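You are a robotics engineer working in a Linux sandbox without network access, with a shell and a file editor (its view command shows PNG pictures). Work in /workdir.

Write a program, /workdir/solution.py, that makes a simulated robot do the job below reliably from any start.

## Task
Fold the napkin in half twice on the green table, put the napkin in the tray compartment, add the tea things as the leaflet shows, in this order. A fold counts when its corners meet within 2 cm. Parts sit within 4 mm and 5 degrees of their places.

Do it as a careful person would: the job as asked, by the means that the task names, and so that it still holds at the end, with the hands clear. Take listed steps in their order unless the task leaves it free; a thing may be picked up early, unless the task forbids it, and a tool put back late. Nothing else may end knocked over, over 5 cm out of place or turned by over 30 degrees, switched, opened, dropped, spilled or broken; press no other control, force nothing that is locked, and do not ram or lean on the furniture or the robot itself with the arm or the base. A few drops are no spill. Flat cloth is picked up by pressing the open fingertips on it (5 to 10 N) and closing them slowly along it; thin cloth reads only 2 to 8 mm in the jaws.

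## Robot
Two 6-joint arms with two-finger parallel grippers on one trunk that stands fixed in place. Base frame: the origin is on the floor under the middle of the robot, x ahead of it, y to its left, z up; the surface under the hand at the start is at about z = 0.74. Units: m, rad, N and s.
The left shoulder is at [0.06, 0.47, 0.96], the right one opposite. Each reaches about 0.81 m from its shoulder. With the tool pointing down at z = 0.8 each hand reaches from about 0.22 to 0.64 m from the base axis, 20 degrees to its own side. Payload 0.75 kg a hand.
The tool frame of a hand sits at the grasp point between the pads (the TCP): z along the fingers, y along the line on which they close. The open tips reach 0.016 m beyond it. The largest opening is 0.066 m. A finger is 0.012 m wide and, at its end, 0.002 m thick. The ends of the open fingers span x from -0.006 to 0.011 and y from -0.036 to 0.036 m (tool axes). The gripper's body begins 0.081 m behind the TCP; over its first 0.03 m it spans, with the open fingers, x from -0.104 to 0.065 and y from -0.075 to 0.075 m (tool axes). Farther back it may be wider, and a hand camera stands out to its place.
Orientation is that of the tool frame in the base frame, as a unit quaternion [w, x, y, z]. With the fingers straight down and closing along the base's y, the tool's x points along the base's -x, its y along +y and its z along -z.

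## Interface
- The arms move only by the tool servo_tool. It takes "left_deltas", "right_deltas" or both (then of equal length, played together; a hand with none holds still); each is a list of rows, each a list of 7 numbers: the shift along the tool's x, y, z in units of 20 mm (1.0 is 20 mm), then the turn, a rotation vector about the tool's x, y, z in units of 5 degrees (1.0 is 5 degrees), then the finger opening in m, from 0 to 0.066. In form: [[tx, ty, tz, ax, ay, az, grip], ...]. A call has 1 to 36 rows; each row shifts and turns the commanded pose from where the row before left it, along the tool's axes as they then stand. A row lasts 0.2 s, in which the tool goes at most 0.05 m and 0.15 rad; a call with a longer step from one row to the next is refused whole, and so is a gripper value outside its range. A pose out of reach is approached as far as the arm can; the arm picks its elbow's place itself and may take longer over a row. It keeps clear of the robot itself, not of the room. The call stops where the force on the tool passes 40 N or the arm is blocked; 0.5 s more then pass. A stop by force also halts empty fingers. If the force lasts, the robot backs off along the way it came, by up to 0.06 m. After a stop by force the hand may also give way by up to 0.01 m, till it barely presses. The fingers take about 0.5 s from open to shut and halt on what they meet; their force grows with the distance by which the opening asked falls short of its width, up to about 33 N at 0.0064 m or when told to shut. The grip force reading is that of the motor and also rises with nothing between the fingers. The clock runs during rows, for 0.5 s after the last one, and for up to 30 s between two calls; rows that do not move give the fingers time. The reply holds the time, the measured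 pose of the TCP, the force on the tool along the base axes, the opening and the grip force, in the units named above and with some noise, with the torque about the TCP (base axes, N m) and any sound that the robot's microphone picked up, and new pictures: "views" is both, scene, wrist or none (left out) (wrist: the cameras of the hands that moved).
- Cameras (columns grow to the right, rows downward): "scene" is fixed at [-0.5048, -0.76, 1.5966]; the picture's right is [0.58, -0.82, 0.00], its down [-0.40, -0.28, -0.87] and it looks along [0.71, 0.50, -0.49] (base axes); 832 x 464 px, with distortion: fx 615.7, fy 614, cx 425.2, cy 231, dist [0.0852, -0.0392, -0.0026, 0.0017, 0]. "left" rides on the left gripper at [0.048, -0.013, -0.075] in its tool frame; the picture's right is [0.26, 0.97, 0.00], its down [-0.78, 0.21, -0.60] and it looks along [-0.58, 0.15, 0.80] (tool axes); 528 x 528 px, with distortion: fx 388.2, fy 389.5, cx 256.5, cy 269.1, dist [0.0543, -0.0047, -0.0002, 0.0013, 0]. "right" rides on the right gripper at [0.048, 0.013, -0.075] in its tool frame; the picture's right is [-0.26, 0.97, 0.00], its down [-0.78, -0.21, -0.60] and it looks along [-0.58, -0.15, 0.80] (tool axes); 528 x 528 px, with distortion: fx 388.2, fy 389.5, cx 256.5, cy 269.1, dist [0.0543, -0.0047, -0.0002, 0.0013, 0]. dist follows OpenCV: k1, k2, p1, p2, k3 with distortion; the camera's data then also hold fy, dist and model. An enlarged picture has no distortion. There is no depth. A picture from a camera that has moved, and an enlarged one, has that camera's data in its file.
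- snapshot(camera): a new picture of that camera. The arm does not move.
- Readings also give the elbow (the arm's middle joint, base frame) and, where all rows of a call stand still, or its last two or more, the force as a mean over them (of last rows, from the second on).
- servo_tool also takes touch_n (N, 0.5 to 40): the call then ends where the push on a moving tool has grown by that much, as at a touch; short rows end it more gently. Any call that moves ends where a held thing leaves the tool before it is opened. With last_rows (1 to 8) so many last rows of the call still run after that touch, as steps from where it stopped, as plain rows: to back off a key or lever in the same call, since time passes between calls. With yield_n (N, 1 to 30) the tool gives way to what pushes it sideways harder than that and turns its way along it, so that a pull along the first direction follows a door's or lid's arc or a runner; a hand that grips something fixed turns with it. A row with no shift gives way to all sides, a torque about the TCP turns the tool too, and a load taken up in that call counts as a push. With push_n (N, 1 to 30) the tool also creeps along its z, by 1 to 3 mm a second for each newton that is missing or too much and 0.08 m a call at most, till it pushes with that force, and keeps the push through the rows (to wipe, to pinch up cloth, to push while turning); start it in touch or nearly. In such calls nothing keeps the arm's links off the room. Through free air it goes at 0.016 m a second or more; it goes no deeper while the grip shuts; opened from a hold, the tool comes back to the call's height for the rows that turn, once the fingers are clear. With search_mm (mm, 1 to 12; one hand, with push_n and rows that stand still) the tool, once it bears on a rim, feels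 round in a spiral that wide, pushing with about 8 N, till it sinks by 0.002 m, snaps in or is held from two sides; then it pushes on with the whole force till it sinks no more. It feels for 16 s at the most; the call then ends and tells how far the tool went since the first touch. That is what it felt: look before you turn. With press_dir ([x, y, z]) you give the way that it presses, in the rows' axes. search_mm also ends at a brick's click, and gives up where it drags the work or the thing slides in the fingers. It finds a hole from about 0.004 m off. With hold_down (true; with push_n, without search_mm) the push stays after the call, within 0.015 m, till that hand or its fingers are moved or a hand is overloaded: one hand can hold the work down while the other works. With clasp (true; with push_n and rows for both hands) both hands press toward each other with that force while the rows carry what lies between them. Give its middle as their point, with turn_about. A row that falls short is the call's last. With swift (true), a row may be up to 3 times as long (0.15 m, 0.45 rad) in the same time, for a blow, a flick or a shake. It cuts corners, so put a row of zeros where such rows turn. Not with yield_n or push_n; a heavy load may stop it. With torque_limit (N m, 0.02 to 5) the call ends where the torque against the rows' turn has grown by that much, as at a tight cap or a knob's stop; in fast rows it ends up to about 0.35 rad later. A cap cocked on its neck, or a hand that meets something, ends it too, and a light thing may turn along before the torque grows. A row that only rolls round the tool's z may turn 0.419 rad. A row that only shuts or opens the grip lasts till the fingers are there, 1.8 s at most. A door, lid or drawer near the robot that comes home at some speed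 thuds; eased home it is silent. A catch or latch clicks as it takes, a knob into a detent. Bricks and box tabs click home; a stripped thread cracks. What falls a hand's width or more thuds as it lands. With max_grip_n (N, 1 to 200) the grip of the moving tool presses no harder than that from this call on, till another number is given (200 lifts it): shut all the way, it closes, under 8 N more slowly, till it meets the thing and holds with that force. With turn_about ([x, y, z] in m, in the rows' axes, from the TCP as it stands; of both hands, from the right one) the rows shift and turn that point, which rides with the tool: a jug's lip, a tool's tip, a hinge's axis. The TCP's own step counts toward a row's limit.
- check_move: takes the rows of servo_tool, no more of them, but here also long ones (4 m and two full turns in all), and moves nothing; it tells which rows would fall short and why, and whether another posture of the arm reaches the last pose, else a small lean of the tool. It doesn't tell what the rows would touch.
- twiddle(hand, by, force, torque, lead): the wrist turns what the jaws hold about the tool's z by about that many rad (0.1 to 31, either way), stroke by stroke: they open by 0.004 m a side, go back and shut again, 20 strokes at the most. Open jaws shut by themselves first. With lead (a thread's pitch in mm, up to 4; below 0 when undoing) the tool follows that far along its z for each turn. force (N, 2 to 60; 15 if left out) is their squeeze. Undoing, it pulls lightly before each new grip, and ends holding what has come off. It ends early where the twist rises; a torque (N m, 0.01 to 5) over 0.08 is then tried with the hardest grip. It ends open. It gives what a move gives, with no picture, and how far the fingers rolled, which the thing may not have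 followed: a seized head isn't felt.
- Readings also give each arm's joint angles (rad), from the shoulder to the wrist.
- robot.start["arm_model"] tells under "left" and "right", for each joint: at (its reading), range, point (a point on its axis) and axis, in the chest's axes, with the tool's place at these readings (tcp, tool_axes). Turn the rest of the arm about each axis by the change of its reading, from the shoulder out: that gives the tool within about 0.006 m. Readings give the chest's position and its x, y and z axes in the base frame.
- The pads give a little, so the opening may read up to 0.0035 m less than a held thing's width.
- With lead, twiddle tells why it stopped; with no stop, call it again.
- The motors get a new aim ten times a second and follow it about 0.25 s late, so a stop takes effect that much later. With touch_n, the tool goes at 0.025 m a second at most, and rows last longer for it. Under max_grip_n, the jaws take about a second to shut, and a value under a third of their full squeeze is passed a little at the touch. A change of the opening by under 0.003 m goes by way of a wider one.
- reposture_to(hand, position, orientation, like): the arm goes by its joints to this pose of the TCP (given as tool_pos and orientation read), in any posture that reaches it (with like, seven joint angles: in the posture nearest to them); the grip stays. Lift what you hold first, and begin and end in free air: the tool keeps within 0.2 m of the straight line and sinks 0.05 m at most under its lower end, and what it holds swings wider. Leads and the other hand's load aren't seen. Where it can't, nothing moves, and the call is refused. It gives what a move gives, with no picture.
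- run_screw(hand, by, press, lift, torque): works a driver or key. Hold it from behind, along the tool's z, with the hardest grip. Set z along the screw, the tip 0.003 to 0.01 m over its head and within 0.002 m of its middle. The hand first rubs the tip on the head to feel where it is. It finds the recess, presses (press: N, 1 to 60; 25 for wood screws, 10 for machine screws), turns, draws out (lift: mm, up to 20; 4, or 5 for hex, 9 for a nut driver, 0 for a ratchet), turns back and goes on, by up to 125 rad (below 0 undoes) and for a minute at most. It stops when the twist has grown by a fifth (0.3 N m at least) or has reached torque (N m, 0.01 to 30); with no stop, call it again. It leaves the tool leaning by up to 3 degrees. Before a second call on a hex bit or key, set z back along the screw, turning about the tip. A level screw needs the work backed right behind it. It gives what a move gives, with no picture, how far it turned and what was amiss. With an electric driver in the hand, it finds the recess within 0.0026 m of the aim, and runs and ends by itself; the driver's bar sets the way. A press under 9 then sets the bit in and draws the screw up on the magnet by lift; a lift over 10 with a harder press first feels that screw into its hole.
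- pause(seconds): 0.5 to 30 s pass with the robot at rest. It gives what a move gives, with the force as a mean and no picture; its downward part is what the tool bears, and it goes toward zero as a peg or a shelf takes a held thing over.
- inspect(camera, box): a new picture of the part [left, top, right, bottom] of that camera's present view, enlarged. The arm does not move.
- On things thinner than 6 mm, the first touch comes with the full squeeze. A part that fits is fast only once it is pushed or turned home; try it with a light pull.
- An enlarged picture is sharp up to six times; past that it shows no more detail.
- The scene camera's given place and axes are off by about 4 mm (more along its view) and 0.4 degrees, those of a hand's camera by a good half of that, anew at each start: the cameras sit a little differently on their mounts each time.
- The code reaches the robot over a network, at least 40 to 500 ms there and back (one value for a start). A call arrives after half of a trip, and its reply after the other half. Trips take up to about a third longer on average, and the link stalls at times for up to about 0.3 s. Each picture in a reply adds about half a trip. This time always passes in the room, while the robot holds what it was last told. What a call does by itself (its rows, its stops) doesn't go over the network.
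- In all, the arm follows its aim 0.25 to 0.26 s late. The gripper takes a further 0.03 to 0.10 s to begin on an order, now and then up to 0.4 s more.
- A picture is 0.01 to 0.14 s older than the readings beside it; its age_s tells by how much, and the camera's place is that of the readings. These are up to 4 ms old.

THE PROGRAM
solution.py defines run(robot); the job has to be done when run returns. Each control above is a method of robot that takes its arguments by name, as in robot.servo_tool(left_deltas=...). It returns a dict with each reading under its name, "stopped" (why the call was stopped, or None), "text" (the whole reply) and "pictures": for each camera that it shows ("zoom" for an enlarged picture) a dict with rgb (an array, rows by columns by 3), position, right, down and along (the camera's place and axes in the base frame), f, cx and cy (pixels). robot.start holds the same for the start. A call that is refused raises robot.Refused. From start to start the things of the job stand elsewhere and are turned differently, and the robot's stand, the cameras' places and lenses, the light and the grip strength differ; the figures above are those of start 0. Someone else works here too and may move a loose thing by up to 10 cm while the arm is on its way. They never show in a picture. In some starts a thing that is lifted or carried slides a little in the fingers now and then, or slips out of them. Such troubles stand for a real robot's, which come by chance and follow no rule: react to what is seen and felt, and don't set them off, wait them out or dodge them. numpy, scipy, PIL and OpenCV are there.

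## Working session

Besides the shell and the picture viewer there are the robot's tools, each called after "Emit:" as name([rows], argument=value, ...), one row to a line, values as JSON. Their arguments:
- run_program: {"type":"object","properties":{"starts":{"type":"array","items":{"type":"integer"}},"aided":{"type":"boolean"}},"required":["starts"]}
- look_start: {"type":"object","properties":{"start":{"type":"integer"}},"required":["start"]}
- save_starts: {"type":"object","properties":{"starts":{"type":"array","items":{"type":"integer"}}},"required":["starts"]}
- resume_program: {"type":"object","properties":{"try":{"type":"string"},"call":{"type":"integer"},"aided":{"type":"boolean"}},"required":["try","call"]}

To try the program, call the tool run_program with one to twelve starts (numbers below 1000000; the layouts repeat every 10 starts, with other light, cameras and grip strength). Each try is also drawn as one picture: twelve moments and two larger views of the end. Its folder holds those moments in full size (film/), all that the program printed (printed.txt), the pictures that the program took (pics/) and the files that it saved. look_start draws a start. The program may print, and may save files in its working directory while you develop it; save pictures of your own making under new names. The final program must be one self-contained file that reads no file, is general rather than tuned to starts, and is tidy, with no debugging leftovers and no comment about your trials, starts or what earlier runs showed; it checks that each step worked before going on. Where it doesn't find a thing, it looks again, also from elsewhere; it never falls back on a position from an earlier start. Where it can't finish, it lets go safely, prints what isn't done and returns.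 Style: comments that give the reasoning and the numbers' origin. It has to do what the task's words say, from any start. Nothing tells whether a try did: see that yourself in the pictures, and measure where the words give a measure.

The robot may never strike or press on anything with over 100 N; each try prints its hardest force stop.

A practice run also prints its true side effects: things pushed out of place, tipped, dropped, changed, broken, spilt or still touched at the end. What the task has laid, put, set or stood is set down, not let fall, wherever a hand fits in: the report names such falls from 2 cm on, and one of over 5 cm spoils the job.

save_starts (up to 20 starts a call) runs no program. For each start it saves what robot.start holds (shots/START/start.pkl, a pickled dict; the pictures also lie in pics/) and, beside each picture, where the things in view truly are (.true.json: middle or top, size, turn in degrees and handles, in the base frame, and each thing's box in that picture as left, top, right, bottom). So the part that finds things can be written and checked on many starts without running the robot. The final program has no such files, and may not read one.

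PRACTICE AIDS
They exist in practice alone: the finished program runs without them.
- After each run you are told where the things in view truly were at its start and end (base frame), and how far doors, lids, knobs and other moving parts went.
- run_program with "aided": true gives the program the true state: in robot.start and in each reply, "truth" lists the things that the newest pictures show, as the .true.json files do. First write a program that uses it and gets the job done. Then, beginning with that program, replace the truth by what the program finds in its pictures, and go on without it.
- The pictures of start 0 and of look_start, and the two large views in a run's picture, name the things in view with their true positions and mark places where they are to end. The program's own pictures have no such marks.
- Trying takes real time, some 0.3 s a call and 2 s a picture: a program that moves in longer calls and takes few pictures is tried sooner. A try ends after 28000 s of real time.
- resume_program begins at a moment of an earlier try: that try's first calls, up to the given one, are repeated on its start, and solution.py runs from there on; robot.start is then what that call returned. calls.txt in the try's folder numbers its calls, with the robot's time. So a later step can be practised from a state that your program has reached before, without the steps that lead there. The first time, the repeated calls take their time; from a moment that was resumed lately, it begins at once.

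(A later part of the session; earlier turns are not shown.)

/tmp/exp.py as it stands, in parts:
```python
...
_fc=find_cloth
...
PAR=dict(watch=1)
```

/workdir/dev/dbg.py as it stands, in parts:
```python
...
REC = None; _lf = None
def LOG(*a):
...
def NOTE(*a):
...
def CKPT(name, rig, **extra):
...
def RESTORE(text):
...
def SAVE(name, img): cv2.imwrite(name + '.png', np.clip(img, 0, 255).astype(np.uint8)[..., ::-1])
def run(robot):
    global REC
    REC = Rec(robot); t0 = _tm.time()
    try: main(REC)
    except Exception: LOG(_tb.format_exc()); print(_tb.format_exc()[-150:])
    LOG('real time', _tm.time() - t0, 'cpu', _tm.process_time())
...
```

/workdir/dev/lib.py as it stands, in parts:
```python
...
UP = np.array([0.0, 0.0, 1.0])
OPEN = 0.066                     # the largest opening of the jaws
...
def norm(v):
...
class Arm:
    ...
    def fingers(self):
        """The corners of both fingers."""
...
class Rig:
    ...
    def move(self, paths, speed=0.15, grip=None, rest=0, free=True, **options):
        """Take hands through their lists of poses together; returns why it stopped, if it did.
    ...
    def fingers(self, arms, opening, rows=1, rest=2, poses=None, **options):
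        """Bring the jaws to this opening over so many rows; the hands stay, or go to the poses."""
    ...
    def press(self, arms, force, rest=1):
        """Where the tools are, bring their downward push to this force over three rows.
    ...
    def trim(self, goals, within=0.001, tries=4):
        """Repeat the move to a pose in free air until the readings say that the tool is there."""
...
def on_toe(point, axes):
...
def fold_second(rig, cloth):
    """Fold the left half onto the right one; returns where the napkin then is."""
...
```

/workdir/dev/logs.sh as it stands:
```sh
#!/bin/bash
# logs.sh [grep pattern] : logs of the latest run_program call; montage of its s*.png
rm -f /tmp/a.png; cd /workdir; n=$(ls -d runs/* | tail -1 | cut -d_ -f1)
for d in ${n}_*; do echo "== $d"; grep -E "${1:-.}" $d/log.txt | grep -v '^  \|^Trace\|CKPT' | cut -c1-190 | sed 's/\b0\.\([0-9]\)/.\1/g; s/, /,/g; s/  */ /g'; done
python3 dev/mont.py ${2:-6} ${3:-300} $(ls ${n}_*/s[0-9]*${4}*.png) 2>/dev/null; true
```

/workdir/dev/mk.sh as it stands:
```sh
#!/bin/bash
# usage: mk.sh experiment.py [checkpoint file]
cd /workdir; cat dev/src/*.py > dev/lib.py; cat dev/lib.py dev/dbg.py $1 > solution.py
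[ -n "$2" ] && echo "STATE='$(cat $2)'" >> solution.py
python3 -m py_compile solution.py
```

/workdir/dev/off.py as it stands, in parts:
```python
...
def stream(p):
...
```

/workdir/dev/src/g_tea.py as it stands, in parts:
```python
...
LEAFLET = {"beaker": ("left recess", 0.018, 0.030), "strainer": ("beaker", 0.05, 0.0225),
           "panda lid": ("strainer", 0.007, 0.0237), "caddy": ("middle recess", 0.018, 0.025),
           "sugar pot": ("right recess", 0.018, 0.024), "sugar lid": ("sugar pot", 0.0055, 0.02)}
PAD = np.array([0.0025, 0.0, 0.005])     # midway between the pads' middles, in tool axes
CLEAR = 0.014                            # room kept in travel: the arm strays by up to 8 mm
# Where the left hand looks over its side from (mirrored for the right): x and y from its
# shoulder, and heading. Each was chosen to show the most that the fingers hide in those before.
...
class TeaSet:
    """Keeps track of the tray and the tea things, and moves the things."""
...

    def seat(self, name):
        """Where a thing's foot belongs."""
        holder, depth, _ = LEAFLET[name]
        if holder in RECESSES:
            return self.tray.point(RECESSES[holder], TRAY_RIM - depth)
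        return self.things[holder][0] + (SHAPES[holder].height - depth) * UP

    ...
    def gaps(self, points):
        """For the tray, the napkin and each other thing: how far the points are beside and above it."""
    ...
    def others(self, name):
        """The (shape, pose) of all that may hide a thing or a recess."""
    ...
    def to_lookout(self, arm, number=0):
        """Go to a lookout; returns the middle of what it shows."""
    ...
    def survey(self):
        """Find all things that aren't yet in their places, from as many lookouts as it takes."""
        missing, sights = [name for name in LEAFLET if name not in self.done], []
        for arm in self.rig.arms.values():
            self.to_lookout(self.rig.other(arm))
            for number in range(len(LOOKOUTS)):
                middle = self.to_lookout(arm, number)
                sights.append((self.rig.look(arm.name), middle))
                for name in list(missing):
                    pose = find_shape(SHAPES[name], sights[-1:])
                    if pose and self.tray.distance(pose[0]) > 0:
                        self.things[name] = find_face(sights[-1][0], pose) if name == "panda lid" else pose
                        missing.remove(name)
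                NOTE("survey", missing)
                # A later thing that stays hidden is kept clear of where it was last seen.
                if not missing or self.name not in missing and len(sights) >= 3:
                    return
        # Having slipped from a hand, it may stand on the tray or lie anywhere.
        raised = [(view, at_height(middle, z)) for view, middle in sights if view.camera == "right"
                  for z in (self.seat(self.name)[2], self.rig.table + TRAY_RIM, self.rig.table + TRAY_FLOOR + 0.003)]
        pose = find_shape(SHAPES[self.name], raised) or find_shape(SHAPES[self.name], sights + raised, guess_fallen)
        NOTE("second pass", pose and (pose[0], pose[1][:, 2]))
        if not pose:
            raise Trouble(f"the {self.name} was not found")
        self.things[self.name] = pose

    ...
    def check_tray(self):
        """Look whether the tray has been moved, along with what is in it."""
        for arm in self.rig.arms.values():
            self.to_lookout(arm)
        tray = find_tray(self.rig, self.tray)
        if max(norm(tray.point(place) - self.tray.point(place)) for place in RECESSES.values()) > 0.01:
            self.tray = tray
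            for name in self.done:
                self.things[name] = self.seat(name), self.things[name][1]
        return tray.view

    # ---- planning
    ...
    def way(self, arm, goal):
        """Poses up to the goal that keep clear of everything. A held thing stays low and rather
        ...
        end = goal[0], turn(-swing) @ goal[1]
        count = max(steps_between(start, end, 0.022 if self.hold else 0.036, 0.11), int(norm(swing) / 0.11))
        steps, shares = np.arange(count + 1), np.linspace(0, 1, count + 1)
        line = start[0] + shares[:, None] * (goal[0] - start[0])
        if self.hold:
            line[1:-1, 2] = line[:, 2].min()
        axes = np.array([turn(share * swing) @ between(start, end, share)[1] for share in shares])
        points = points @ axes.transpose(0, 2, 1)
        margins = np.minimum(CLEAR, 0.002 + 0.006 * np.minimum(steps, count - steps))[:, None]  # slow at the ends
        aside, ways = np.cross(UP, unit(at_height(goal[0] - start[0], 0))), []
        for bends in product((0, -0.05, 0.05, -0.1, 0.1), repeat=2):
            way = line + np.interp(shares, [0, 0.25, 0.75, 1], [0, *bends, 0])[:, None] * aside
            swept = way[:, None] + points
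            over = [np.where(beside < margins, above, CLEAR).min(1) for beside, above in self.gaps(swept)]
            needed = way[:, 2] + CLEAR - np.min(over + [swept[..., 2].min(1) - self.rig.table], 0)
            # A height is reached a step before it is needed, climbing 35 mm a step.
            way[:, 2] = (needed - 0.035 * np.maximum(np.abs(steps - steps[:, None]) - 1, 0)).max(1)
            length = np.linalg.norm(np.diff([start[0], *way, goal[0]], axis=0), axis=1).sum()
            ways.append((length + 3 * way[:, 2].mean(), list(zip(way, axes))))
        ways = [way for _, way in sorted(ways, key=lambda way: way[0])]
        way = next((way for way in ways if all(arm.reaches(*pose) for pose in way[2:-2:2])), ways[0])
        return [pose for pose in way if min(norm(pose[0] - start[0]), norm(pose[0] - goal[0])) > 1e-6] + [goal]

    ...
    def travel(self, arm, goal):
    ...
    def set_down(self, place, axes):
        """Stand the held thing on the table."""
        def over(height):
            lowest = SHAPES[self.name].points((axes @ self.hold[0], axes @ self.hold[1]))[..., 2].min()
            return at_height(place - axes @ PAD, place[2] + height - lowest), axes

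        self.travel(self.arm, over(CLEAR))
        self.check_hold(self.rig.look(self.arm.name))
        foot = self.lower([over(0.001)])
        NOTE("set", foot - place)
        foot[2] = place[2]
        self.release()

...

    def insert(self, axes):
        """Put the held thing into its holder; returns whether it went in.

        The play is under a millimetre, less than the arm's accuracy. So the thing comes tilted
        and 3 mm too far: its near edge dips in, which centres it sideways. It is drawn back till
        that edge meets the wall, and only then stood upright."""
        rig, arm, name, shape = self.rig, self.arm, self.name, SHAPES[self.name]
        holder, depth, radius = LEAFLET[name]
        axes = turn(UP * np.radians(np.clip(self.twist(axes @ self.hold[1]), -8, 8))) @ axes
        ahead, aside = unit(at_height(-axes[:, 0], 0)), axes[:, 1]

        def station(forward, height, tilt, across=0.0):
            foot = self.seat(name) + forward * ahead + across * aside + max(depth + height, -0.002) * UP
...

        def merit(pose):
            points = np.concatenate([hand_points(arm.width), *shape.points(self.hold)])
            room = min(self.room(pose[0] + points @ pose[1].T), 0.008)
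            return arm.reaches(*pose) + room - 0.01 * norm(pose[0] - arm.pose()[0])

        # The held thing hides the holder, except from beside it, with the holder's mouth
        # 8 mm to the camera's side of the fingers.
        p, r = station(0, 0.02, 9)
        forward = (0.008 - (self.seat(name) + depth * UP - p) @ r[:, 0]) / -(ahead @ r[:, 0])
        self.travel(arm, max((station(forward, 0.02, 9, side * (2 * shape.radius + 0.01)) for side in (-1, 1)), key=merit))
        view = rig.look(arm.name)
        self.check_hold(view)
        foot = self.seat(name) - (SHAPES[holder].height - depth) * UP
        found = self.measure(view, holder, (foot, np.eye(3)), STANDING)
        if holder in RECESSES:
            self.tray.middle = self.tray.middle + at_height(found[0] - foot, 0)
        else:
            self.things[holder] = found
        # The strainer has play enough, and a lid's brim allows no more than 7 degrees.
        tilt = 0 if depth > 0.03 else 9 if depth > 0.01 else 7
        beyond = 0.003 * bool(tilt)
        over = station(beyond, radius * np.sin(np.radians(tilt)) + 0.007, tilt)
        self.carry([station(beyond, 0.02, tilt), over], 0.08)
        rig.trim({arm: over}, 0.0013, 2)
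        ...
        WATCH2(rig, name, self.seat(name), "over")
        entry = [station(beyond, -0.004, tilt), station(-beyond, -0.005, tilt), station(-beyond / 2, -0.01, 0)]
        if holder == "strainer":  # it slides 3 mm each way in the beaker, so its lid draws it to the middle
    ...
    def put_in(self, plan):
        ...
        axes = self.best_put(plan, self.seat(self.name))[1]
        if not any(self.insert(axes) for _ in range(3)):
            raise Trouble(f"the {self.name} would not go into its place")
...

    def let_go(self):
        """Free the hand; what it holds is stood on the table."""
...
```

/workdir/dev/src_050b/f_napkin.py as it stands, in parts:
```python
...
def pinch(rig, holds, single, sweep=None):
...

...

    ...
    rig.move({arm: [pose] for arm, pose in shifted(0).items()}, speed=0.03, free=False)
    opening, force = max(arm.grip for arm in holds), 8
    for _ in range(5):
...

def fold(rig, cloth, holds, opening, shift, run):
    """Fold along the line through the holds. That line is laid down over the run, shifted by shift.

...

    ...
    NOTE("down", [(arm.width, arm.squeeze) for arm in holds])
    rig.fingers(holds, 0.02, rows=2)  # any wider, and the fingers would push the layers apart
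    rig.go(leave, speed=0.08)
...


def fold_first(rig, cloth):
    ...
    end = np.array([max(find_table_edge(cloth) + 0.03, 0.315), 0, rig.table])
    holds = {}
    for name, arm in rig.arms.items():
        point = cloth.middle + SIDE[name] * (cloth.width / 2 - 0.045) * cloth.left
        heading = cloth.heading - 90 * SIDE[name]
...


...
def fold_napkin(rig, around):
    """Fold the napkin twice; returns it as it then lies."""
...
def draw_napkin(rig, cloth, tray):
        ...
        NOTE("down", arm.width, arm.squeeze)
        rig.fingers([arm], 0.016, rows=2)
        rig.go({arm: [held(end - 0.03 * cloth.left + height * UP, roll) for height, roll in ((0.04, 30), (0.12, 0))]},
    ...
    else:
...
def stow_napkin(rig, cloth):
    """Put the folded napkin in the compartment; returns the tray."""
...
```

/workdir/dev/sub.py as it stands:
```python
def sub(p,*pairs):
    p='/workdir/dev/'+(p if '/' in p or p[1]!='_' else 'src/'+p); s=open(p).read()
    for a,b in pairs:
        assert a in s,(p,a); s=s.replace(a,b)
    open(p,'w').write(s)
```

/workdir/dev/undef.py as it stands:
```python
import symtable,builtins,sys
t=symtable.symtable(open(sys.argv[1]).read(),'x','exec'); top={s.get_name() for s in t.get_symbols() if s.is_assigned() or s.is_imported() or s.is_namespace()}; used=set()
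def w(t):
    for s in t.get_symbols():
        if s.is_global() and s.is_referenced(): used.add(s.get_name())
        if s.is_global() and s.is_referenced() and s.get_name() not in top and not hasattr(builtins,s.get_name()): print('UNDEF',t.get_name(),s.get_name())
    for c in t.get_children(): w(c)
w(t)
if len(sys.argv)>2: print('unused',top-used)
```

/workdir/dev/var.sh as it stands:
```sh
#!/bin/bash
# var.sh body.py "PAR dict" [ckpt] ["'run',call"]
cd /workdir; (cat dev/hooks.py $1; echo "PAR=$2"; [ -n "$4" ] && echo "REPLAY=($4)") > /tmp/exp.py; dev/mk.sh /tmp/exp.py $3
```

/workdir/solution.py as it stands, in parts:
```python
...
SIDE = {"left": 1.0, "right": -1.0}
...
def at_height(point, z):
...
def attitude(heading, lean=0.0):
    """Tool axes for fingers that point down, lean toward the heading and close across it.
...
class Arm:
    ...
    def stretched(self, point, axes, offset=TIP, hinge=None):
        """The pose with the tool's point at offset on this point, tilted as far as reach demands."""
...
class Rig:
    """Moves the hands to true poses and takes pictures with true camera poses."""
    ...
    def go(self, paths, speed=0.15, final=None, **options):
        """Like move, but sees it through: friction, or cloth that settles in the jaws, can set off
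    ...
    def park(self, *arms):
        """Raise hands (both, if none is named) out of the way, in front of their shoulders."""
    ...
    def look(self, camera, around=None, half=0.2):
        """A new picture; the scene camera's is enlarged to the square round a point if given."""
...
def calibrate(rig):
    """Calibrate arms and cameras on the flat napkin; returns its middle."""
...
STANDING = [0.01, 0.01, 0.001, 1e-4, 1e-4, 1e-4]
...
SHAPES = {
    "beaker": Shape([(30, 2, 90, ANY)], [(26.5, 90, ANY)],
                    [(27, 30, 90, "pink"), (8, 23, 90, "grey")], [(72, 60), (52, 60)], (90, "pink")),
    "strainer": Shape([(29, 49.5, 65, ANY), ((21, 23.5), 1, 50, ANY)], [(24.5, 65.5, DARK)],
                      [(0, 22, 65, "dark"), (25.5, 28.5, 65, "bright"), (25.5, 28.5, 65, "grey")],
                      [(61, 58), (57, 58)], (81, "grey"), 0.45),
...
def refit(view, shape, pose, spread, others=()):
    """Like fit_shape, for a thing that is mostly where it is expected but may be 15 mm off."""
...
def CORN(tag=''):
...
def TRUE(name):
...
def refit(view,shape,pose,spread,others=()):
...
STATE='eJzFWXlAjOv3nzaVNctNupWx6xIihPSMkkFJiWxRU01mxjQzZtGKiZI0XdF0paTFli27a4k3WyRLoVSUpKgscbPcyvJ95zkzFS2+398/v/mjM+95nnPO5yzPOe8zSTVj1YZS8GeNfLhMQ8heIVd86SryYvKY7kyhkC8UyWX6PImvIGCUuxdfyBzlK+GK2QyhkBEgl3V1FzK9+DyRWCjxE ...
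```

```bash
cd /workdir; dev/logs.sh 'plan|TROU|STOP|SOUND| in |sits|sugar|hold|Error|real' 6 260 | grep -v 'inf None' | cut -c1-110
```

```text
== runs/052_start27
[91 192s] sits [ .0667 .5522 -.0062] [-0. 0.] .0
[91 192s] plan left beaker 2.0578 [(-14,10),(-59,10)]
[99 211s] hold [ .0017 .0011 -.0038] [-.8 -.6 .1] .6884 .6947
[103 219s] sits [-.2164 .2248 -.006 ] [-0. 0.] .0
[103 219s] plan right beaker 1.0804 [(57,5),(27,5)]
[111 238s] hold [ .0001 -.0002 .0001] [ .3 0. -.1] .7826 .9815
[115 247s] in [ .002 .0018 -.0002] [3.5 .8 7.9]
[119 251s] sits [ .0022 .0019 -.0001] [0. 0.] .0
[123 260s] sits [-.1101 .694 -.0461] [0. 0.] .0
[123 260s] plan left strainer 1.1305 [(-1,5),(-61,5)]
[130 281s] hold [ .0005 .0007 -.0001] [ 0. .5 -0. ] .8333 .71
[134 289s] sits [-.2182 .2277 -.0459] [ 0. -0.] .0
[134 289s] plan right strainer 9.7672 [(57,5),(27,5)]
[143 310s] hold [-.0022 -.0008 .0138] [ .4 -1.6 -.1] .931 .6111
[149 323s] in [-.0001 -.0009 -.0029] [5.2 2.3 9.2]
[153 327s] sits [-.0004 -.001 -.0005] [0. 0.] .0
[155 332s] sits [-.2352 .6922 -.1038] [ 0. -0.] -12.6231
[155 332s] plan left panda lid 2.7248 [(-32,5),(-44,5)]
[163 351s] hold [-.0006 .0005 .0048] [ .2 -.8 -0. ] .625 1.0
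[167 359s] sits [-.2175 .2284 -.1038] [-0. 0.] .1621
[167 359s] plan right panda lid 3.9485 [(42,5),(42,5)]
[175 377s] hold [-.0002 .0003 .0003] [-.1 -.3 0. ] .675 1.0
[181 388s] in [.0012 .0002 .002 ] [ 7. 2.1 13.5]
[185 392s] sits [-.0007 -.0009 .0016] [ 0. -.2] 2.0773
[187 397s] sits [ .1087 .5388 -.0061] [-0. 0.] .0
[187 397s] plan left caddy 7.13 [(-21,35),(-51,35)]
[195 416s] hold [ .0002 .0001 -.0007] [ .2 .4 -.1] .6316 .7667
[199 424s] sits [-.2205 .3162 -.006 ] [ 0. -0.] .0
[199 424s] plan right caddy 3.6397 [(58,10),(58,10)]
[208 447s] hold [.0009 .0001 .0007] [-.3 .6 .1] .7979 .7733
[213 457s] in [ .0015 .0002 -.0002] [-10.8 -2.6 5.9]
[217 461s] sits [ .0013 .0009 -.0001] [0. 0.] .0
[219 468s] sits [-.0646 .7109 -.0061] [-0. -0.] .0
[219 468s] plan left sugar pot 1.2566 [(-19,5),(-64,5)]
[221 472s] measure sugar pot [ .0002 -.0009 -.0009] [-0. 0.] 1.0 .975
[226 484s] hold [-.001 .0006 .008 ] [ .1 -.1 -0. ] .8 .9583
[230 491s] sits [-.2157 .3947 -.006 ] [ 0. -0.] .0
[230 491s] plan right sugar pot 4.5062 [(57,5),(42,5)]
[233 499s] measure sugar pot [ .0002 .0017 -.0003] [-0. -0.] 1.0 .975
[239 513s] hold [-.0037 .0001 .0077] [ .3 -1. -.1] .7583 .7253
[242 518s] over T sugar pot [116,-83,42] tilt 7 yaw -166.0 tray [.466,-.315] -90.0
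[244 524s] in [.0026 .0005 .0036] [ 1.9 -.8 14. ]
[247 527s] measure sugar pot [ .0002 .0007 -.0037] [0. 0.] .7833 .9574
[248 527s] end T sugar pot [118,-82,20] tilt 0 yaw -166.0 tray [.467,-.315] -90.0
[248 527s] sits [ .0028 .0012 -0. ] [0. 0.] .0
[248 527s] T sugar pot [118,-82,20] tilt 0 yaw -166.0 tray [.467,-.315] -90.0
[250 532s] sits [-.1808 .6777 -.0524] [ 0. -0.] .0
[250 532s] plan left sugar lid 1.0541 [(-29,5),(-59,5)]
[252 536s] measure sugar lid [ .0007 -.001 .0006] [0. 0.] 1.0 .9896
[257 547s] hold [-.0011 .0004 -0. ] [-.3 -1.6 0. ] .5729 .8727
[261 556s] sits [-.2201 .3926 -.0525] [-0. 0.] .0
[261 556s] plan right sugar lid 3.8078 [(57,5),(12,5)]
[264 563s] measure sugar lid [.0011 .001 .0008] [0. 0.] 1.0 .9688
[269 575s] hold [-0. -.0004 -.0009] [ 1.1 -1. -.3] .5521 .9623
[269 575s] measure sugar pot [ .0006 -.0003 -.0001] [ 0. -0.] .5833 .9857
[273 581s] over T sugar lid [121,-83,69] tilt 6 yaw 172.0 tray [.467,-.315] -90.0
[275 587s] in [.0044 .0011 .0062] [-.6 -1.1 13.1]
[278 591s] hold [-.0015 -.0004 .0001] [ .5 -2.2 -.1] .5521 .7547
[278 591s] measure sugar pot [-.0005 .0007 -.0001] [0. 0.] .625 .96
[281 595s] over T sugar lid [120,-82,68] tilt 8 yaw 172.0 tray [.467,-.315] -90.0
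[283 600s] in [-.0003 .0007 0. ] [-9.9 -1.7 8.8]
[286 604s] measure sugar lid [-.0021 .0002 .0003] [.5 .1] .9479 .8571
[287 604s] end T sugar lid [116,-81,54] tilt 0 yaw 172.0 tray [.467,-.315] -90.0
[287 604s] sits [-.0025 .0009 .0004] [.5 .1] .0
[287 604s] T sugar lid [116,-81,54] tilt 0 yaw 172.0 tray [.467,-.315] -90.0
[287 604s] real time 552.9971811771393 cpu 26.777336853
```

View /tmp/a.png

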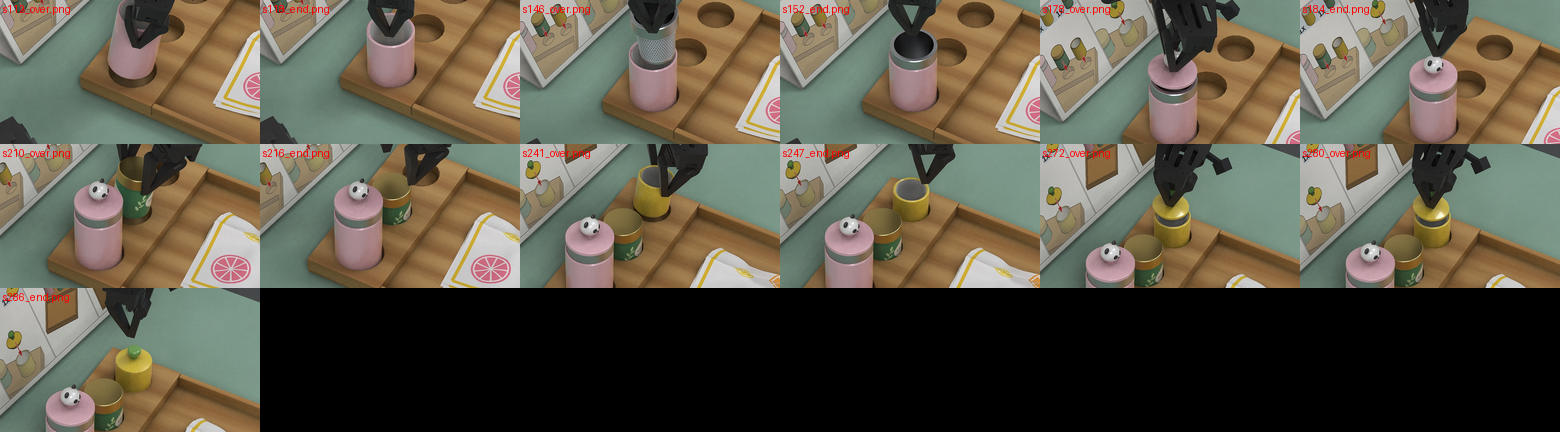

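```bash
cd /workdir/dev; python3 - <<'E'
from sub import sub
sub('g_tea.py',
('''CLEAR = 0.014                            # room kept in travel: the arm strays by up to 8 mm
''','''# Room kept in travel beside things, over the table and over things. The arm strays by up to
# 8 mm, and a thing may slide 15 mm down the pads before it leaves them.
BESIDE, LOW, ABOVE = 0.014, 0.017, 0.025
'''),
("np.minimum(CLEAR, 0.002","np.minimum(BESIDE, 0.002"),
('''            over = [np.where(beside < margins, above, CLEAR).min(1) for beside, above in self.gaps(swept)]
            needed = way[:, 2] + CLEAR - np.min(over + [swept[..., 2].min(1) - self.rig.table], 0)
''','''            lifts = [((ABOVE - above) * (beside < margins)).max(1) for beside, above in self.gaps(swept)]
            needed = way[:, 2] + np.max(lifts + [self.rig.table + LOW - swept[..., 2].min(1)], 0)
'''),
("over(CLEAR)","over(LOW)"),
("station(0, 0.02, 9)","station(0, ABOVE, 9)"),("station(forward, 0.02, 9","station(forward, ABOVE, 9"),
("def insert(self, axes):","def insert(self, axes, beyond):"),
("and 3 mm too far: its","and too far by beyond: its"),
("beyond = 0.003 * bool(tilt)","beyond *= bool(tilt)"),
("station(-beyond, -0.005, tilt)","station(-1.3 * beyond, -0.0045, tilt)"),
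("self.insert(axes) for _ in range(3)","self.insert(axes, beyond) for beyond in (0.003, 0.002, 0.005)"))
E
cat stages.py; cd ..; ls runs | cut -d_ -f1 | uniq -c | awk '$1>2' | paste -s; for p in 041 050; do python3 dev/stages.py $p; done
```

```text
exec(open('/workdir/dev/off.py').read())
import re
f=lambda v:','.join('%3d'%round(x) for x in v[:2])
for pre in sys.argv[1:]:
 for d in sorted(glob.glob('/workdir/runs/%s*'%pre)):
  calls=stream(d+'/calls.pkl'); L=open(d+'/log.txt').read()
  def C(n):
    while True:
      t=[t for t in calls[n][2].get('truth') or [] if t['name']=='napkin']
      if t: return (np.array(t[0]['own_corners'])-[0,0,.74])*1e3
      n-=1
  N=lambda k:[int(x) for x in re.findall(r'\[(\d+) \d+s\] '+k,L)]
  cl,pi,up,st=N('cloth'),N('pinch'),N('up'),N('stowed')
  W=lambda n:'%.1f,%.1f'%tuple(1e3*calls[n][2][h+'_grip_width'] for h in SIDE)
  o=d[14:17]+d[23:]
  try:
    c=C(cl[1]); o+=' F1 %s |%s'%(f(c[3]-c[0]),f(c[2]-c[1]))
    p=[n for n in pi if n<up[1]][-1]; g=C(p)-c; o+=' gath '+' '.join('%d'%abs(g[k,1]) for k in (3,0,1,2))+' w %s up %s'%(W(p),W(up[1]))
    for n in [cl[2]]+st[-1:]:
      c=C(n); o+=' || %s |%s |%s =%2d'%(f(c[3]-c[0]),f(c[2]-c[1]),f((c[0]+c[3]-c[1]-c[2])/2),np.linalg.norm(c[:,None]-c,axis=2).max())
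  except IndexError: pass
  print(o)
      3 003	      3 005	      6 024	      6 025	      3 026	      6 028	      6 035	      8 041	      8 050
04110 F1  -2,  0 | -3,  0 gath 44 37 34 35 w 2.0,1.6 up 2.0,1.6 ||  10,-17 | 25,-28 |  6, -6 =37 ||   9,-17 | 11,-19 | 21,-21 =49
04120 F1  -4,  4 |  5,  4 gath 39 36 37 36 w 1.9,1.9 up 1.9,1.9 ||  -4,  0 | 11,-11 |  6, -8 =19 ||  -2, -4 |  6, -3 | 15,-20 =28
04121 F1  -5,  3 |  5,  3 gath 35 36 34 36 w 2.0,1.8 up 2.0,1.8 ||  -4,  0 | 20,-18 |  7, -6 =26 ||  -1, -6 | 22,-17 | 12,-10 =31
04122 F1  -3,  3 |  6,  4 gath 36 37 40 39 w 2.1,1.8 up 1.8,1.8 ||  -5,  2 | 10,-11 |  2, -4 =14 ||  -2, -2 |  8, -8 |  8,-10 =18
04123 F1  -1,  1 |  1,  0 gath 38 36 38 40 w 2.0,1.7 up 2.0,1.7 ||   0, -4 | 16,-12 |  9, -4 =20 ||   4, -8 | 16, -9 | 11, -6 =25
04126 F1  -1,  1 |  7,  1 gath 36 35 36 35 w 2.0,2.0 up 2.0,2.0 ||  -1,  0 | 11, -5 |  8,  0 =14 ||   2, -4 |  9,  0 | 14, -7 =21
04127 F1  -3, -1 | -1, -1 gath 40 35 41 41 w 2.4,2.0 up 2.4,2.0 ||   4,-10 |  3, -3 | -6,  4 =14 ||   3, -9 |  0,  1 | -4, -1 = 9
04129 F1  -4,  0 | -2,  0 gath 34 33 37 37 w 2.0,2.0 up 2.0,2.0 ||  -5,  0 |  5, -7 | -1, -2 = 8 ||  -4, -2 |  2, -5 |  4, -4 = 9
05030 F1   4, -1 |  5, -1 gath 46 40 34 34 w 2.1,2.2 up 2.1,2.2 ||  12,-12 | 10, -2 |  3,  4 =16 ||  10, -9 |  7,  2 |  4,  4 =13
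05031 F1   5, -3 | -1, -3 gath 42 40 35 33 w 2.4,2.2 up 2.4,2.2 ||   6, -8 | -2,  2 | -2,  3 =10 ||   8,-10 | -6,  8 |  3, -1 =14
05032 F1  -1, -3 | -8, -4 gath 33 35 32 33 w 2.2,2.3 up 2.2,2.3 ||  -2, -4 |  0, -4 | -2,  0 = 5 ||   2, -9 |  2, -4 |  0, -2 = 9
05033 F1   3, -6 |-10, -8 gath 32 33 39 36 w 2.5,2.2 up 2.5,2.2 ||   7,-12 |-11,  4 |  0,  7 =17 ||   6,-12 | -4,  0 | -3,  8 =16
05034 F1   4, -3 | -3, -3 gath 45 45 39 33 w 2.1,2.1 up 2.1,2.1 ||   3, -6 | -3,  3 | -4,  2 = 9 ||   3, -6 | -5,  8 | -4,  1 =11
05035 F1   0, -2 | -3, -1 gath 43 37 35 34 w 2.1,2.4 up 2.1,2.2 ||   7,-13 |  2, -4 | -4,  2 =15 ||   9,-13 |  2, -2 | -2,  0 =16
05036 F1  -4,  1 |  1,  1 gath 38 35 34 35 w 2.2,1.9 up 2.2,1.9 ||  -4, -4 | 17,-15 |  0, -4 =22 ||   1, -9 | 18,-16 |  0, -6 =24
05038 F1  -3, -1 | -5, -1 gath 39 36 36 35 w 2.1,2.4 up 2.1,2.2 ||   1, -8 | -5, -2 |  0,  4 = 9 ||   3,-10 | -6,  3 |  2,  0 =10
```

```bash
cd /workdir; cat > dev/stage2.py <<'E'
exec(open('/workdir/dev/off.py').read())
import re
f=lambda v:','.join('%3d'%round(x) for x in v)
for pre in sys.argv[1:]:
 for d in sorted(glob.glob('/workdir/runs/%s*'%pre)):
  calls=stream(d+'/calls.pkl'); L=open(d+'/log.txt').read()
  def C(n):
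      t=[t for t in calls[n][2].get('truth') or [] if t['name']=='napkin']
      return (np.array(t[0]['own_corners'])-[0,0,.74])*1e3
  up=[int(x) for x in re.findall(r'\[(\d+) \d+s\] up',L)][-1]; dn=[int(x) for x in re.findall(r'\[(\d+) \d+s\] down \[',L)][-1]; c=C(up)
  o=d[14:17]+d[23:]+' up '+' '.join('%d:%s'%(k,f(c[k]-c.mean(0)*[1,1,0])) for k in (3,0,1,2))
  for n in (dn,dn+2):
      c=C(n); o+=' || %s |%s |%s'%(f((c[3]-c[0])[:2]),f((c[2]-c[1])[:2]),f((c[0]-c[1])[:2]))
  print(o)
E
python3 dev/stage2.py 041 050; python3 dev/mont.py 4 380 runs/050_start3{0,3,5,6}/s06*_cloth.png
```

```text
04110 up 3: 10, 14, 27 0: -7, 15,  4 1:-13,-20,  0 2:  9, -9, 19 ||  11,-16 | 25,-28 | 13,-11 ||  10,-17 | 25,-28 | 14,-12
04120 up 3:  2, 22, 38 0:  5, 11, 37 1: -6, -8, 17 2:  0,-26, 26 ||  -4,  0 | 11,-10 | 14,-13 ||  -4,  0 | 11,-11 | 14,-13
04121 up 3:  3, 11, 37 0:  5, 11, 36 1: -8,-15, 15 2:  1, -8, 25 ||  -5,  1 | 20,-17 | 19,-14 ||  -4,  0 | 20,-18 | 19,-15
04122 up 3: -2, 13, 26 0:  2,  6, 27 1: -3, -8, 13 2:  4,-10, 21 ||  -6,  3 |  9,-11 |  9,-10 ||  -5,  2 | 10,-11 | 10,-11
04123 up 3:  6, 11, 39 0:  2, 11, 27 1: -7, -9, 12 2: -1,-14, 18 ||   0, -2 | 16,-12 | 16, -7 ||   0, -3 | 16,-12 | 17, -7
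04126 up 3:  4, 14, 28 0:  4, 12, 25 1: -6, -9, 17 2:  0,-17, 18 ||  -1,  1 | 11, -6 | 13, -3 ||  -1,  0 | 11, -5 | 14, -3
04127 up 3: -1, 30, 36 0: -2,  0, 21 1:  2,-15, 22 2:  2,-16, 22 ||   5,-10 |  3, -3 | -7,  8 ||   4,-10 |  3, -3 | -7,  8
04129 up 3: -2, 17, 36 0:  0, 16, 33 1:  2,-17, 26 2:  2,-17, 28 ||  -6,  2 |  4, -7 |  3, -4 ||  -5,  0 |  5, -7 |  4, -5
05030 up 3:  3, 23, 30 0: -6, 14, 14 1: -2,-15, 21 2:  5,-22, 23 ||  13,-13 | 10, -3 |  2,  8 ||  12,-12 | 10, -2 |  2,  9
05031 up 3:  4,  9, 39 0: -4,  6, 25 1:  2, -6, 28 2: -2,-10, 21 ||   8, -9 | -3,  2 | -7,  8 ||   6, -8 | -2,  2 | -6,  8
05032 up 3: -1, 12, 36 0:  1, 12, 31 1: -4,  4, 24 2:  3,-28, 21 ||  -2, -5 |  0, -5 | -1,  0 ||  -2, -4 |  0, -4 | -1,  0
05033 up 3:  4, 18, 26 0: -2,  2, 11 1:  6,-10, 19 2: -6,-10, 11 ||   7,-10 |-11,  4 | -9, 15 ||   7,-12 |-11,  4 | -9, 15
05034 up 3:  1, 12, 22 0: -3,  7, 15 1:  5,-10, 17 2: -3,-10,  9 ||   4, -6 | -4,  4 | -7,  7 ||   3, -6 | -3,  3 | -7,  7
05035 up 3:  2,  6, 31 0: -6,  4, 16 1:  2, -4, 18 2:  2, -6, 19 ||   8,-13 |  1, -4 | -7,  6 ||   7,-13 |  2, -4 | -6,  6
05036 up 3: -1,  8, 31 0:  3,  7, 28 1: -4, -7, 12 2:  1, -8, 20 ||  -4, -4 | 16,-15 | 11, -9 ||  -4, -4 | 17,-15 | 11, -9
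05038 up 3:  1, 18, 25 0:  1, -4, 16 1:  3, -4, 18 2: -6, -9, 15 ||   2, -9 | -7, -1 | -3,  7 ||   1, -8 | -5, -2 | -3,  7
```

View /tmp/a.png

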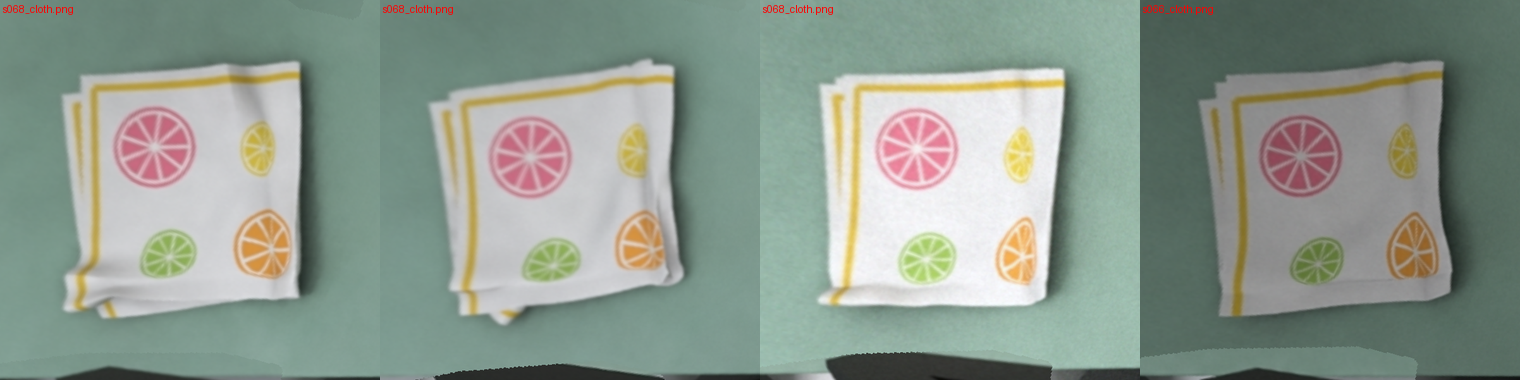

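```bash
cd /workdir; cat > dev/stage3.py <<'E'
exec(open('/workdir/dev/off.py').read())
import re
for pre in sys.argv[1:]:
 for d in sorted(glob.glob('/workdir/runs/%s*'%pre)):
  try:
    calls=stream(d+'/calls.pkl'); L=open(d+'/log.txt').read()
    def C(n):
      while True:
        t=[t for t in calls[n][2].get('truth') or [] if t['name']=='napkin']
        if t: return (np.array(t[0]['own_corners'])-[0,0,.74])*1e3
        n-=1
    N=lambda k:[int(x) for x in re.findall(r'\[(\d+) \d+s\] '+k,L)]
    cl,up=N('cloth'),N('up'); p=[n for n in N('pinch') if n<up[1]][-1]
    W=lambda n,h:'%.1f/%2d'%(1e3*calls[n][2][h+'_grip_width'],calls[n][2][h+'_grip_force'])
    a,g,b=C(cl[1]),C(p),C(cl[2]); s=lambda c:np.array([c[0,1]-c[3,1],c[2,1]-c[1,1]]); sb=np.array([b[0,1]-b[3,1],b[1,1]-b[2,1]])
    print(d[14:17]+d[23:],'R',W(up[0],'right'),W(p-1,'right'),W(p,'right'),W(up[1],'right'),'Fz %2d'%calls[p-1][2]['right_force'][2],'y %3d'%(calls[p][2]['right_tool_pos'][1]*1e3-calls[p-3][2]['right_tool_pos'][1]*1e3),'slip@pinch %3d %3d'%tuple(s(g)-s(a)),'later %3d %3d'%tuple(sb-s(g)),'=%d'%np.linalg.norm(b[:,None]-b,axis=2).max())
  except Exception as e: pass
E
python3 dev/stage3.py 028 035 041 050
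```

```text
02810 R 2.0/ 3 65.5/ 0 2.0/26 2.0/26 Fz 14 y  -2 slip@pinch   5   3 later  -3   9 =19
02811 R 1.8/ 7 65.7/ 0 2.1/11 2.1/12 Fz 12 y   0 slip@pinch   1  -4 later  -3   3 =6
02812 R 1.6/32 65.9/ 0 2.0/32 2.0/32 Fz 13 y   1 slip@pinch   2  -1 later   4   6 =12
02813 R 1.9/ 5 65.5/ 0 2.5/ 4 2.3/ 3 Fz 11 y   0 slip@pinch   2  -2 later   0   8 =5
02816 R 1.7/33 66.0/ 0 2.4/ 6 2.2/ 6 Fz 13 y   1 slip@pinch   1   0 later   0   6 =9
03520 R 1.9/ 9 65.9/ 0 2.6/ 4 2.2/ 3 Fz 14 y  -1 slip@pinch  -1  -4 later   3   5 =17
03524 R 1.5/33 65.9/ 0 2.6/ 5 2.2/ 3 Fz 12 y  -1 slip@pinch   0   0 later   3   5 =5
03525 R 1.7/33 65.7/ 0 2.3/ 6 2.3/ 6 Fz 15 y  -1 slip@pinch   6   0 later   4   3 =12
03527 R 1.8/ 5 65.6/ 0 2.6/ 4 2.2/ 3 Fz 13 y   1 slip@pinch   1  -3 later  25  19 =51
03528 R 1.7/ 8 65.8/ 0 3.4/ 3 2.0/26 Fz 15 y  -1 slip@pinch   4   0 later   4   3 =11
03529 R 1.6/33 65.9/ 0 2.3/ 7 2.3/ 8 Fz  8 y   0 slip@pinch   4  -4 later   3   4 =21
04110 R 1.6/26 5.9/ 0 1.6/25 1.6/25 Fz  7 y   0 slip@pinch   7   1 later  10  27 =37
04120 R 1.5/30 6.7/ 0 1.9/29 1.9/29 Fz  5 y   1 slip@pinch   3  -1 later   1   8 =19
04121 R 1.6/29 5.6/ 0 1.8/33 1.8/33 Fz  2 y   2 slip@pinch  -1   2 later   4  13 =26
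04122 R 1.6/27 5.7/ 0 1.8/31 1.8/30 Fz  4 y   1 slip@pinch  -1  -1 later   2   8 =14
04123 R 1.4/32 5.8/ 0 1.7/33 1.7/33 Fz  5 y   0 slip@pinch   2   2 later   3  10 =20
04126 R 1.4/28 6.4/ 0 2.0/29 2.0/30 Fz  6 y   0 slip@pinch   1  -1 later   0   5 =14
04127 R 1.6/21 5.6/ 0 2.0/22 2.0/21 Fz  7 y   1 slip@pinch   5   0 later   4   4 =14
04129 R 1.6/32 6.2/ 0 2.0/32 2.0/32 Fz  3 y   0 slip@pinch   1   0 later  -1   7 =8
05030 R 1.8/27 2.2/ 7 2.2/ 7 2.2/ 6 Fz 17 y  -2 slip@pinch   6   0 later   5   3 =16
05031 R 1.7/22 2.2/ 9 2.2/ 9 2.2/ 9 Fz 13 y   0 slip@pinch   2  -2 later   3   3 =10
05032 R 1.6/33 2.3/ 5 2.3/ 5 2.3/ 5 Fz  8 y  -1 slip@pinch  -2   1 later   3   7 =5
05033 R 1.8/27 2.5/ 6 2.2/ 6 2.2/ 6 Fz 14 y   1 slip@pinch  -1  -3 later   7   7 =17
05034 R 1.6/32 2.1/19 2.1/18 2.1/19 Fz 18 y  -2 slip@pinch   0  -6 later   3   6 =9
05035 R 1.6/33 2.6/ 4 2.4/ 3 2.2/ 3 Fz 15 y  -1 slip@pinch   6  -1 later   5   6 =15
05036 R 1.5/26 1.9/15 1.9/15 1.9/15 Fz 13 y   0 slip@pinch   3   1 later   2  13 =22
05038 R 1.6/31 2.4/ 4 2.4/ 4 2.2/ 4 Fz 16 y   0 slip@pinch   3  -1 later   4   4 =9
```

```bash
cd /workdir; cat > dev/e28b.py <<'E'
def CC(): return (np.array(REC.truth['napkin']['own_corners'])-[0,0,.74])*1e3
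def ST(tag,holds):
    c=CC(); f=lambda v:','.join('%d'%round(x) for x in v)
    LOG('ST',tag,' '.join('%.1f/%.0f'%(a.width*1e3,a.squeeze) for a in holds),f(c[3]-c[0]),'|',f(c[2]-c[1]),'|',f(c[0]-c[1]),'=%d'%np.linalg.norm(c[:,None]-c,axis=2).max())
def pinch(rig, holds, single, sweep=None):
    def shifted(shift): return {arm: on_toe(point + shift, axes) for arm, (point, axes) in holds.items()}
    rig.trim(shifted(0.008 * UP), 0.001, 3)
    rig.move({arm: [pose] for arm, pose in shifted(0).items()}, speed=0.03, free=False)
    for k,(end,opt) in enumerate(PAR['tries']):
        rig.press(holds, PAR.get('F',8))
        if k: rig.fingers(holds, OPEN, rows=6, max_grip_n=200)
        ST('open',holds)
        rig.fingers(holds, end, 6, PAR.get('rest',0), **opt); ST('shut %s %s'%(end,opt),holds)
        rig.press(holds, 0, rest=2); ST('free',holds)
    return True
def main(robot):
    rig,ex=RESTORE(STATE); c=_fc(rig,ex['middle']); fold_second(rig,c); ST('end',[])
E
dev/var.sh dev/e28b.py "dict(tries=[(.0006,{}),(.0012,{}),(0,dict(max_grip_n=8)),(.0001,{}),(0,dict(max_grip_n=12)),(.0006,{})])" runs/050_start36/ckpt_n43.txt
```

```text
(no output)
```

Emit:
resume_program(try="050_start36", call=43, aided=true)

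```text
start 36: the program ran to its end; ended at 222 s after 44 calls; force stops 0; side effects: none; picture: runs/053_start36/film.png
truly, at the start (base frame, m): napkin middle [0.474, 0.04, 0.74], its own corners [[0.306, 0.191, 0.74], [0.323, -0.128, 0.74], [0.642, -0.112, 0.74], [0.625, 0.208, 0.74]], 100% lying open; green table top [0.614, 0.0, 0.74], turned -90.0 degrees; tray compartment top [0.418, -0.315, 0.746], turned -90.0 degrees; pink tea beaker middle [0.613, 0.382, 0.785], turned -85.0 degrees; steel tea strainer middle [0.499, 0.394, 0.773], turned -53.0 degrees; panda lid middle [0.314, 0.399, 0.759], turned -66.0 degrees; green tea caddy middle [0.637, 0.272, 0.771], turned -109.0 degrees; yellow sugar pot middle [0.549, 0.305, 0.766], turned -92.0 degrees; yellow sugar lid middle [0.319, 0.262, 0.755], turned -98.0 degrees; bamboo tea tray middle [0.466, -0.315, 0.752], turned -90.0 degrees
truly, at the end (base frame, m): napkin middle [0.344, -0.05, 0.756], its own corners [[0.376, 0.02, 0.741], [0.366, 0.02, 0.741], [0.33, 0.005, 0.741], [0.425, -0.029, 0.741]], 11% lying open; green table top [0.614, 0.0, 0.74], turned -90.0 degrees; tray compartment top [0.418, -0.315, 0.746], turned -90.0 degrees; pink tea beaker middle [0.613, 0.382, 0.785], turned -85.0 degrees; steel tea strainer middle [0.499, 0.394, 0.773], turned -53.0 degrees; panda lid middle [0.314, 0.399, 0.759], turned -66.0 degrees; green tea caddy middle [0.637, 0.272, 0.771], turned -109.0 degrees; yellow sugar pot middle [0.549, 0.305, 0.766], turned -92.0 degrees; yellow sugar lid middle [0.319, 0.262, 0.755], turned -98.0 degrees; bamboo tea tray middle [0.466, -0.315, 0.752], turned -90.0 degrees; tea tray leaflet middle [0.772, -0.272, 0.873], turned -86.0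 degrees
```

```bash
cd /workdir; dev/logs.sh 'ST|up|down|Error|real'
```

```text
== runs/053_start36
[57 99s] ST open 65.4/0 65.7/0 -4,1,1 | 1,2,1 | -18,319,0 =320
[58 111s] ST shut .0006 {} 2.5/6 2.2/10 -7,-1,1 | 4,3,1 | -25,245,0 =246
[59 113s] ST free 2.5/5 2.2/11 -6,-1,1 | 4,4,1 | -26,245,0 =246
[61 116s] ST open 11.2/0 10.9/0 -6,-1,1 | 4,4,1 | -27,253,0 =254
[62 124s] ST shut .0012 {} 2.2/14 2.5/4 -6,1,1 | 3,1,1 | -27,244,0 =247
[63 126s] ST free 2.2/13 2.5/4 -6,1,1 | 4,1,1 | -27,243,0 =246
[65 129s] ST open 12.1/0 11.2/0 -6,2,1 | 3,-1,1 | -27,246,0 =251
[66 135s] ST shut 0 {'max_grip_n': 8} 2.2/16 2.5/8 -8,3,1 | 3,-1,1 | -17,229,0 =234
[67 136s] ST free 2.2/16 2.5/8 -8,3,1 | 4,-1,1 | -17,229,0 =234
[69 141s] ST open 10.9/0 10.9/0 -8,3,1 | 4,-2,1 | -18,234,0 =240
[70 155s] ST shut .0001 {} 1.9/33 2.2/33 -8,2,1 | 4,-1,1 | -19,228,0 =233
[71 157s] ST free 1.9/33 2.2/33 -7,2,1 | 5,-1,1 | -19,228,0 =233
[73 165s] ST open 10.9/0 11.5/1 -7,1,1 | 5,-2,1 | -20,230,0 =235
[74 175s] ST shut 0 {'max_grip_n': 12} 2.2/14 2.2/14 -8,1,1 | 7,-1,1 | -16,226,0 =230
[75 177s] ST free 2.2/14 2.2/14 -7,1,1 | 7,-1,1 | -18,225,0 =229
[77 181s] ST open 11.2/0 8.7/0 -7,1,1 | 7,0,1 | -17,225,0 =228
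[78 189s] ST shut .0006 {} 2.5/6 2.5/8 0,-10,1 | 9,-1,0 | -13,217,0 =219
[79 191s] ST free 2.5/5 2.5/7 0,-10,1 | 9,0,0 | -12,216,0 =217
[80 196s] up [(.0025,5.9),(.0025,7.3)]
[81 198s] STOPPED stopped in row 7 (right hand): the held thing left the tool; the commanded pose is now the measured one
[83 210s] down [(.0009,.1),(.0025,7.1)]
[87 222s] ST end 49,-49,0 | -36,-15,0 | 10,0,0 =100
[87 222s] real time 715.8782362937927 cpu 2.788196212ls: cannot access 'runs/053_*/s[0-9]**.png': No such file or directory
```

```bash
cd /workdir/dev; python3 - <<'E'
from sub import sub
s=open('src/f_napkin.py').read(); a=s.index("    opening, force = max(arm.grip"); b=s.index("def fold(rig")
s=s[:a]+'''    for force in (8, 6.5, 5, 4, 3):
        rig.press(holds, force)
        rows = max(1, round(max(arm.width for arm in holds) / (0.011 if sweep is None else 0.008)))
        # The robot may take the sliding cloth for a thing that is lost, or friction for a blow.
        if not rig.fingers(holds, 0.0065, rows, 0, None if sweep is None else shifted(sweep)):
            break
    # Jaws that shut while they rub on the table stall at a few newtons, unless a force is named.
    # A single layer needs the full squeeze not to slide, so the push is taken off first. More
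    # layers have to be clamped while they are still pressed, or the inner ones drop out.
    if single:
        rig.press(holds, 0)
    rig.fingers(holds, 0, rest=1, max_grip_n=200 if single else 11)
    if not single:
        rig.press(holds, 0, rest=2)
    NOTE("pinch", [(arm.width, arm.squeeze) for arm in holds])
    if min(arm.width for arm in holds) > 0.0008:  # a doubled layer reads 1.4 mm or more
        return True
    rig.fingers(holds, OPEN, rows=4, max_grip_n=200)
    return False


'''+s[b:]; open('src/f_napkin.py','w').write(s)
sub('f_napkin.py',("rig.fingers(holds, 0.02, rows=2)  # any wider, and the fingers would push the layers apart","rig.fingers(holds, 0.02, rows=2, max_grip_n=200)  # any wider would push the layers apart"),
("rig.fingers([arm], 0.016, rows=2)","rig.fingers([arm], 0.016, rows=2, max_grip_n=200)"),
('''    holds = {}
    for name, arm in rig.arms.items():
        point = cloth.middle + SIDE''','''    # The second fold draws the lower layer's corners back by about 5 mm, so that gets more length.
    line, holds = cloth.middle + 0.0025 * cloth.ahead, {}
    for name, arm in rig.arms.items():
        point = line + SIDE'''))
sub('g_tea.py',("        return tray.view\n",'''
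    def check_all(self):
        """Look over the full tray. If the topmost things are still in place, so are those under them."""
        arm, axes = self.rig.right, attitude(self.tray.heading)
        self.travel(arm, arm.stretched(self.tray.point((-0.1, 0.02), 0.24), axes))
        view = self.rig.look(arm.name)
        for name in ("panda lid", "caddy", "sugar lid"):
            pose, shown, fit = refit(view, SHAPES[name], self.things[name], STANDING, self.others(name))
            NOTE("last", name, pose[0] - self.things[name][0], shown, fit)
            if shown > 0.3 and (fit < 0.35 or norm(pose[0] - self.things[name][0]) > 0.012):
                self.done.remove(name)
'''))
E
cat > src/h_run.py <<'E'


# ---------------------------------------------------------------- the job

def clear_hands(rig, tea):
    """Set down whatever is held, and take the hands away."""
    if tea:
        tea.let_go()
        tea.name = None
        for arm in rig.arms.values():
            tea.to_lookout(arm)
        return
    poses = {arm: arm.pose() for arm in rig.arms.values()}
    pinching = {arm: pose for arm, pose in poses.items() if arm.grip < 0.01}
    rig.press(poses, 0)
    if pinching:                 # the fingertips come down to the level of the tray's rim
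        rig.move({arm: [(at_height(p, min(p[2], rig.table + 0.042)), r)] for arm, (p, r) in pinching.items()}, 0.05)
        rig.fingers(pinching, 0.02, max_grip_n=200)
    rig.go({arm: [arm.stretched(at_height(p, max(p[2], rig.table + 0.1)) + [0, 0.1 * SIDE[arm.name] * k, 0.07 * k], r)
                  for k in (0, 1)] for arm, (p, r) in poses.items()})
    rig.park()


def run(robot):
    rig, tea = Rig(robot), None
    steps = ["fold the napkin twice", "put the napkin in the tray"]
    try:
        cloth = fold_napkin(rig, calibrate(rig))
        steps.pop(0)
        # Where the napkin was folded, the table is then free, and both hands reach it.
        tea = TeaSet(rig, stow_napkin(rig, cloth), np.array([cloth.middle[0] - 0.03, 0, rig.table]))
        steps.pop(0)
        for name in LEAFLET:
            tea.add(name)
        tea.check_all()
        for name in tea.missing():
            tea.add(name)
        print("The napkin is folded and in the tray, and so are the tea things.")
    except (Trouble, robot.Refused) as why:
        steps += [f"add the {name}" for name in (tea.missing() if tea else LEAFLET)]
        print(f"Stopped: {why}. Not done: {', '.join(steps) or 'the last look'}.")
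    try:
        clear_hands(rig, tea)
    except (Trouble, robot.Refused) as why:
        print(f"The hands could not be taken away: {why}.")
E
python3 - <<'E'
from sub import sub
sub('g_tea.py',("missing, sights = [name for name in LEAFLET if name not in self.done], []","missing, sights = self.missing(), []"),
('''    def seat(self, name):''','''    def missing(self):
        return [name for name in LEAFLET if name not in self.done]

    def seat(self, name):'''))
sub('./dbg.py',("def run(robot):\n","_run = run\ndef run(robot):\n"))
E
cat > e29b.py <<'E'
_add=TeaSet.add
def add(tea,n):
    _add(tea,n); LOG(TRUE(n)); CKPT('n%d'%REC.n,tea.rig,tray=(tea.tray.middle,tea.tray.heading),things=tea.things,done=tea.done,middle=tea.middle)
TeaSet.add=add
def main(robot): _run(robot); CORN('end')
E
cd ..; dev/var.sh dev/e29b.py "dict(watch=0)"; python3 dev/undef.py solution.py
```

```text
UNDEF __init__ REPLAY
```

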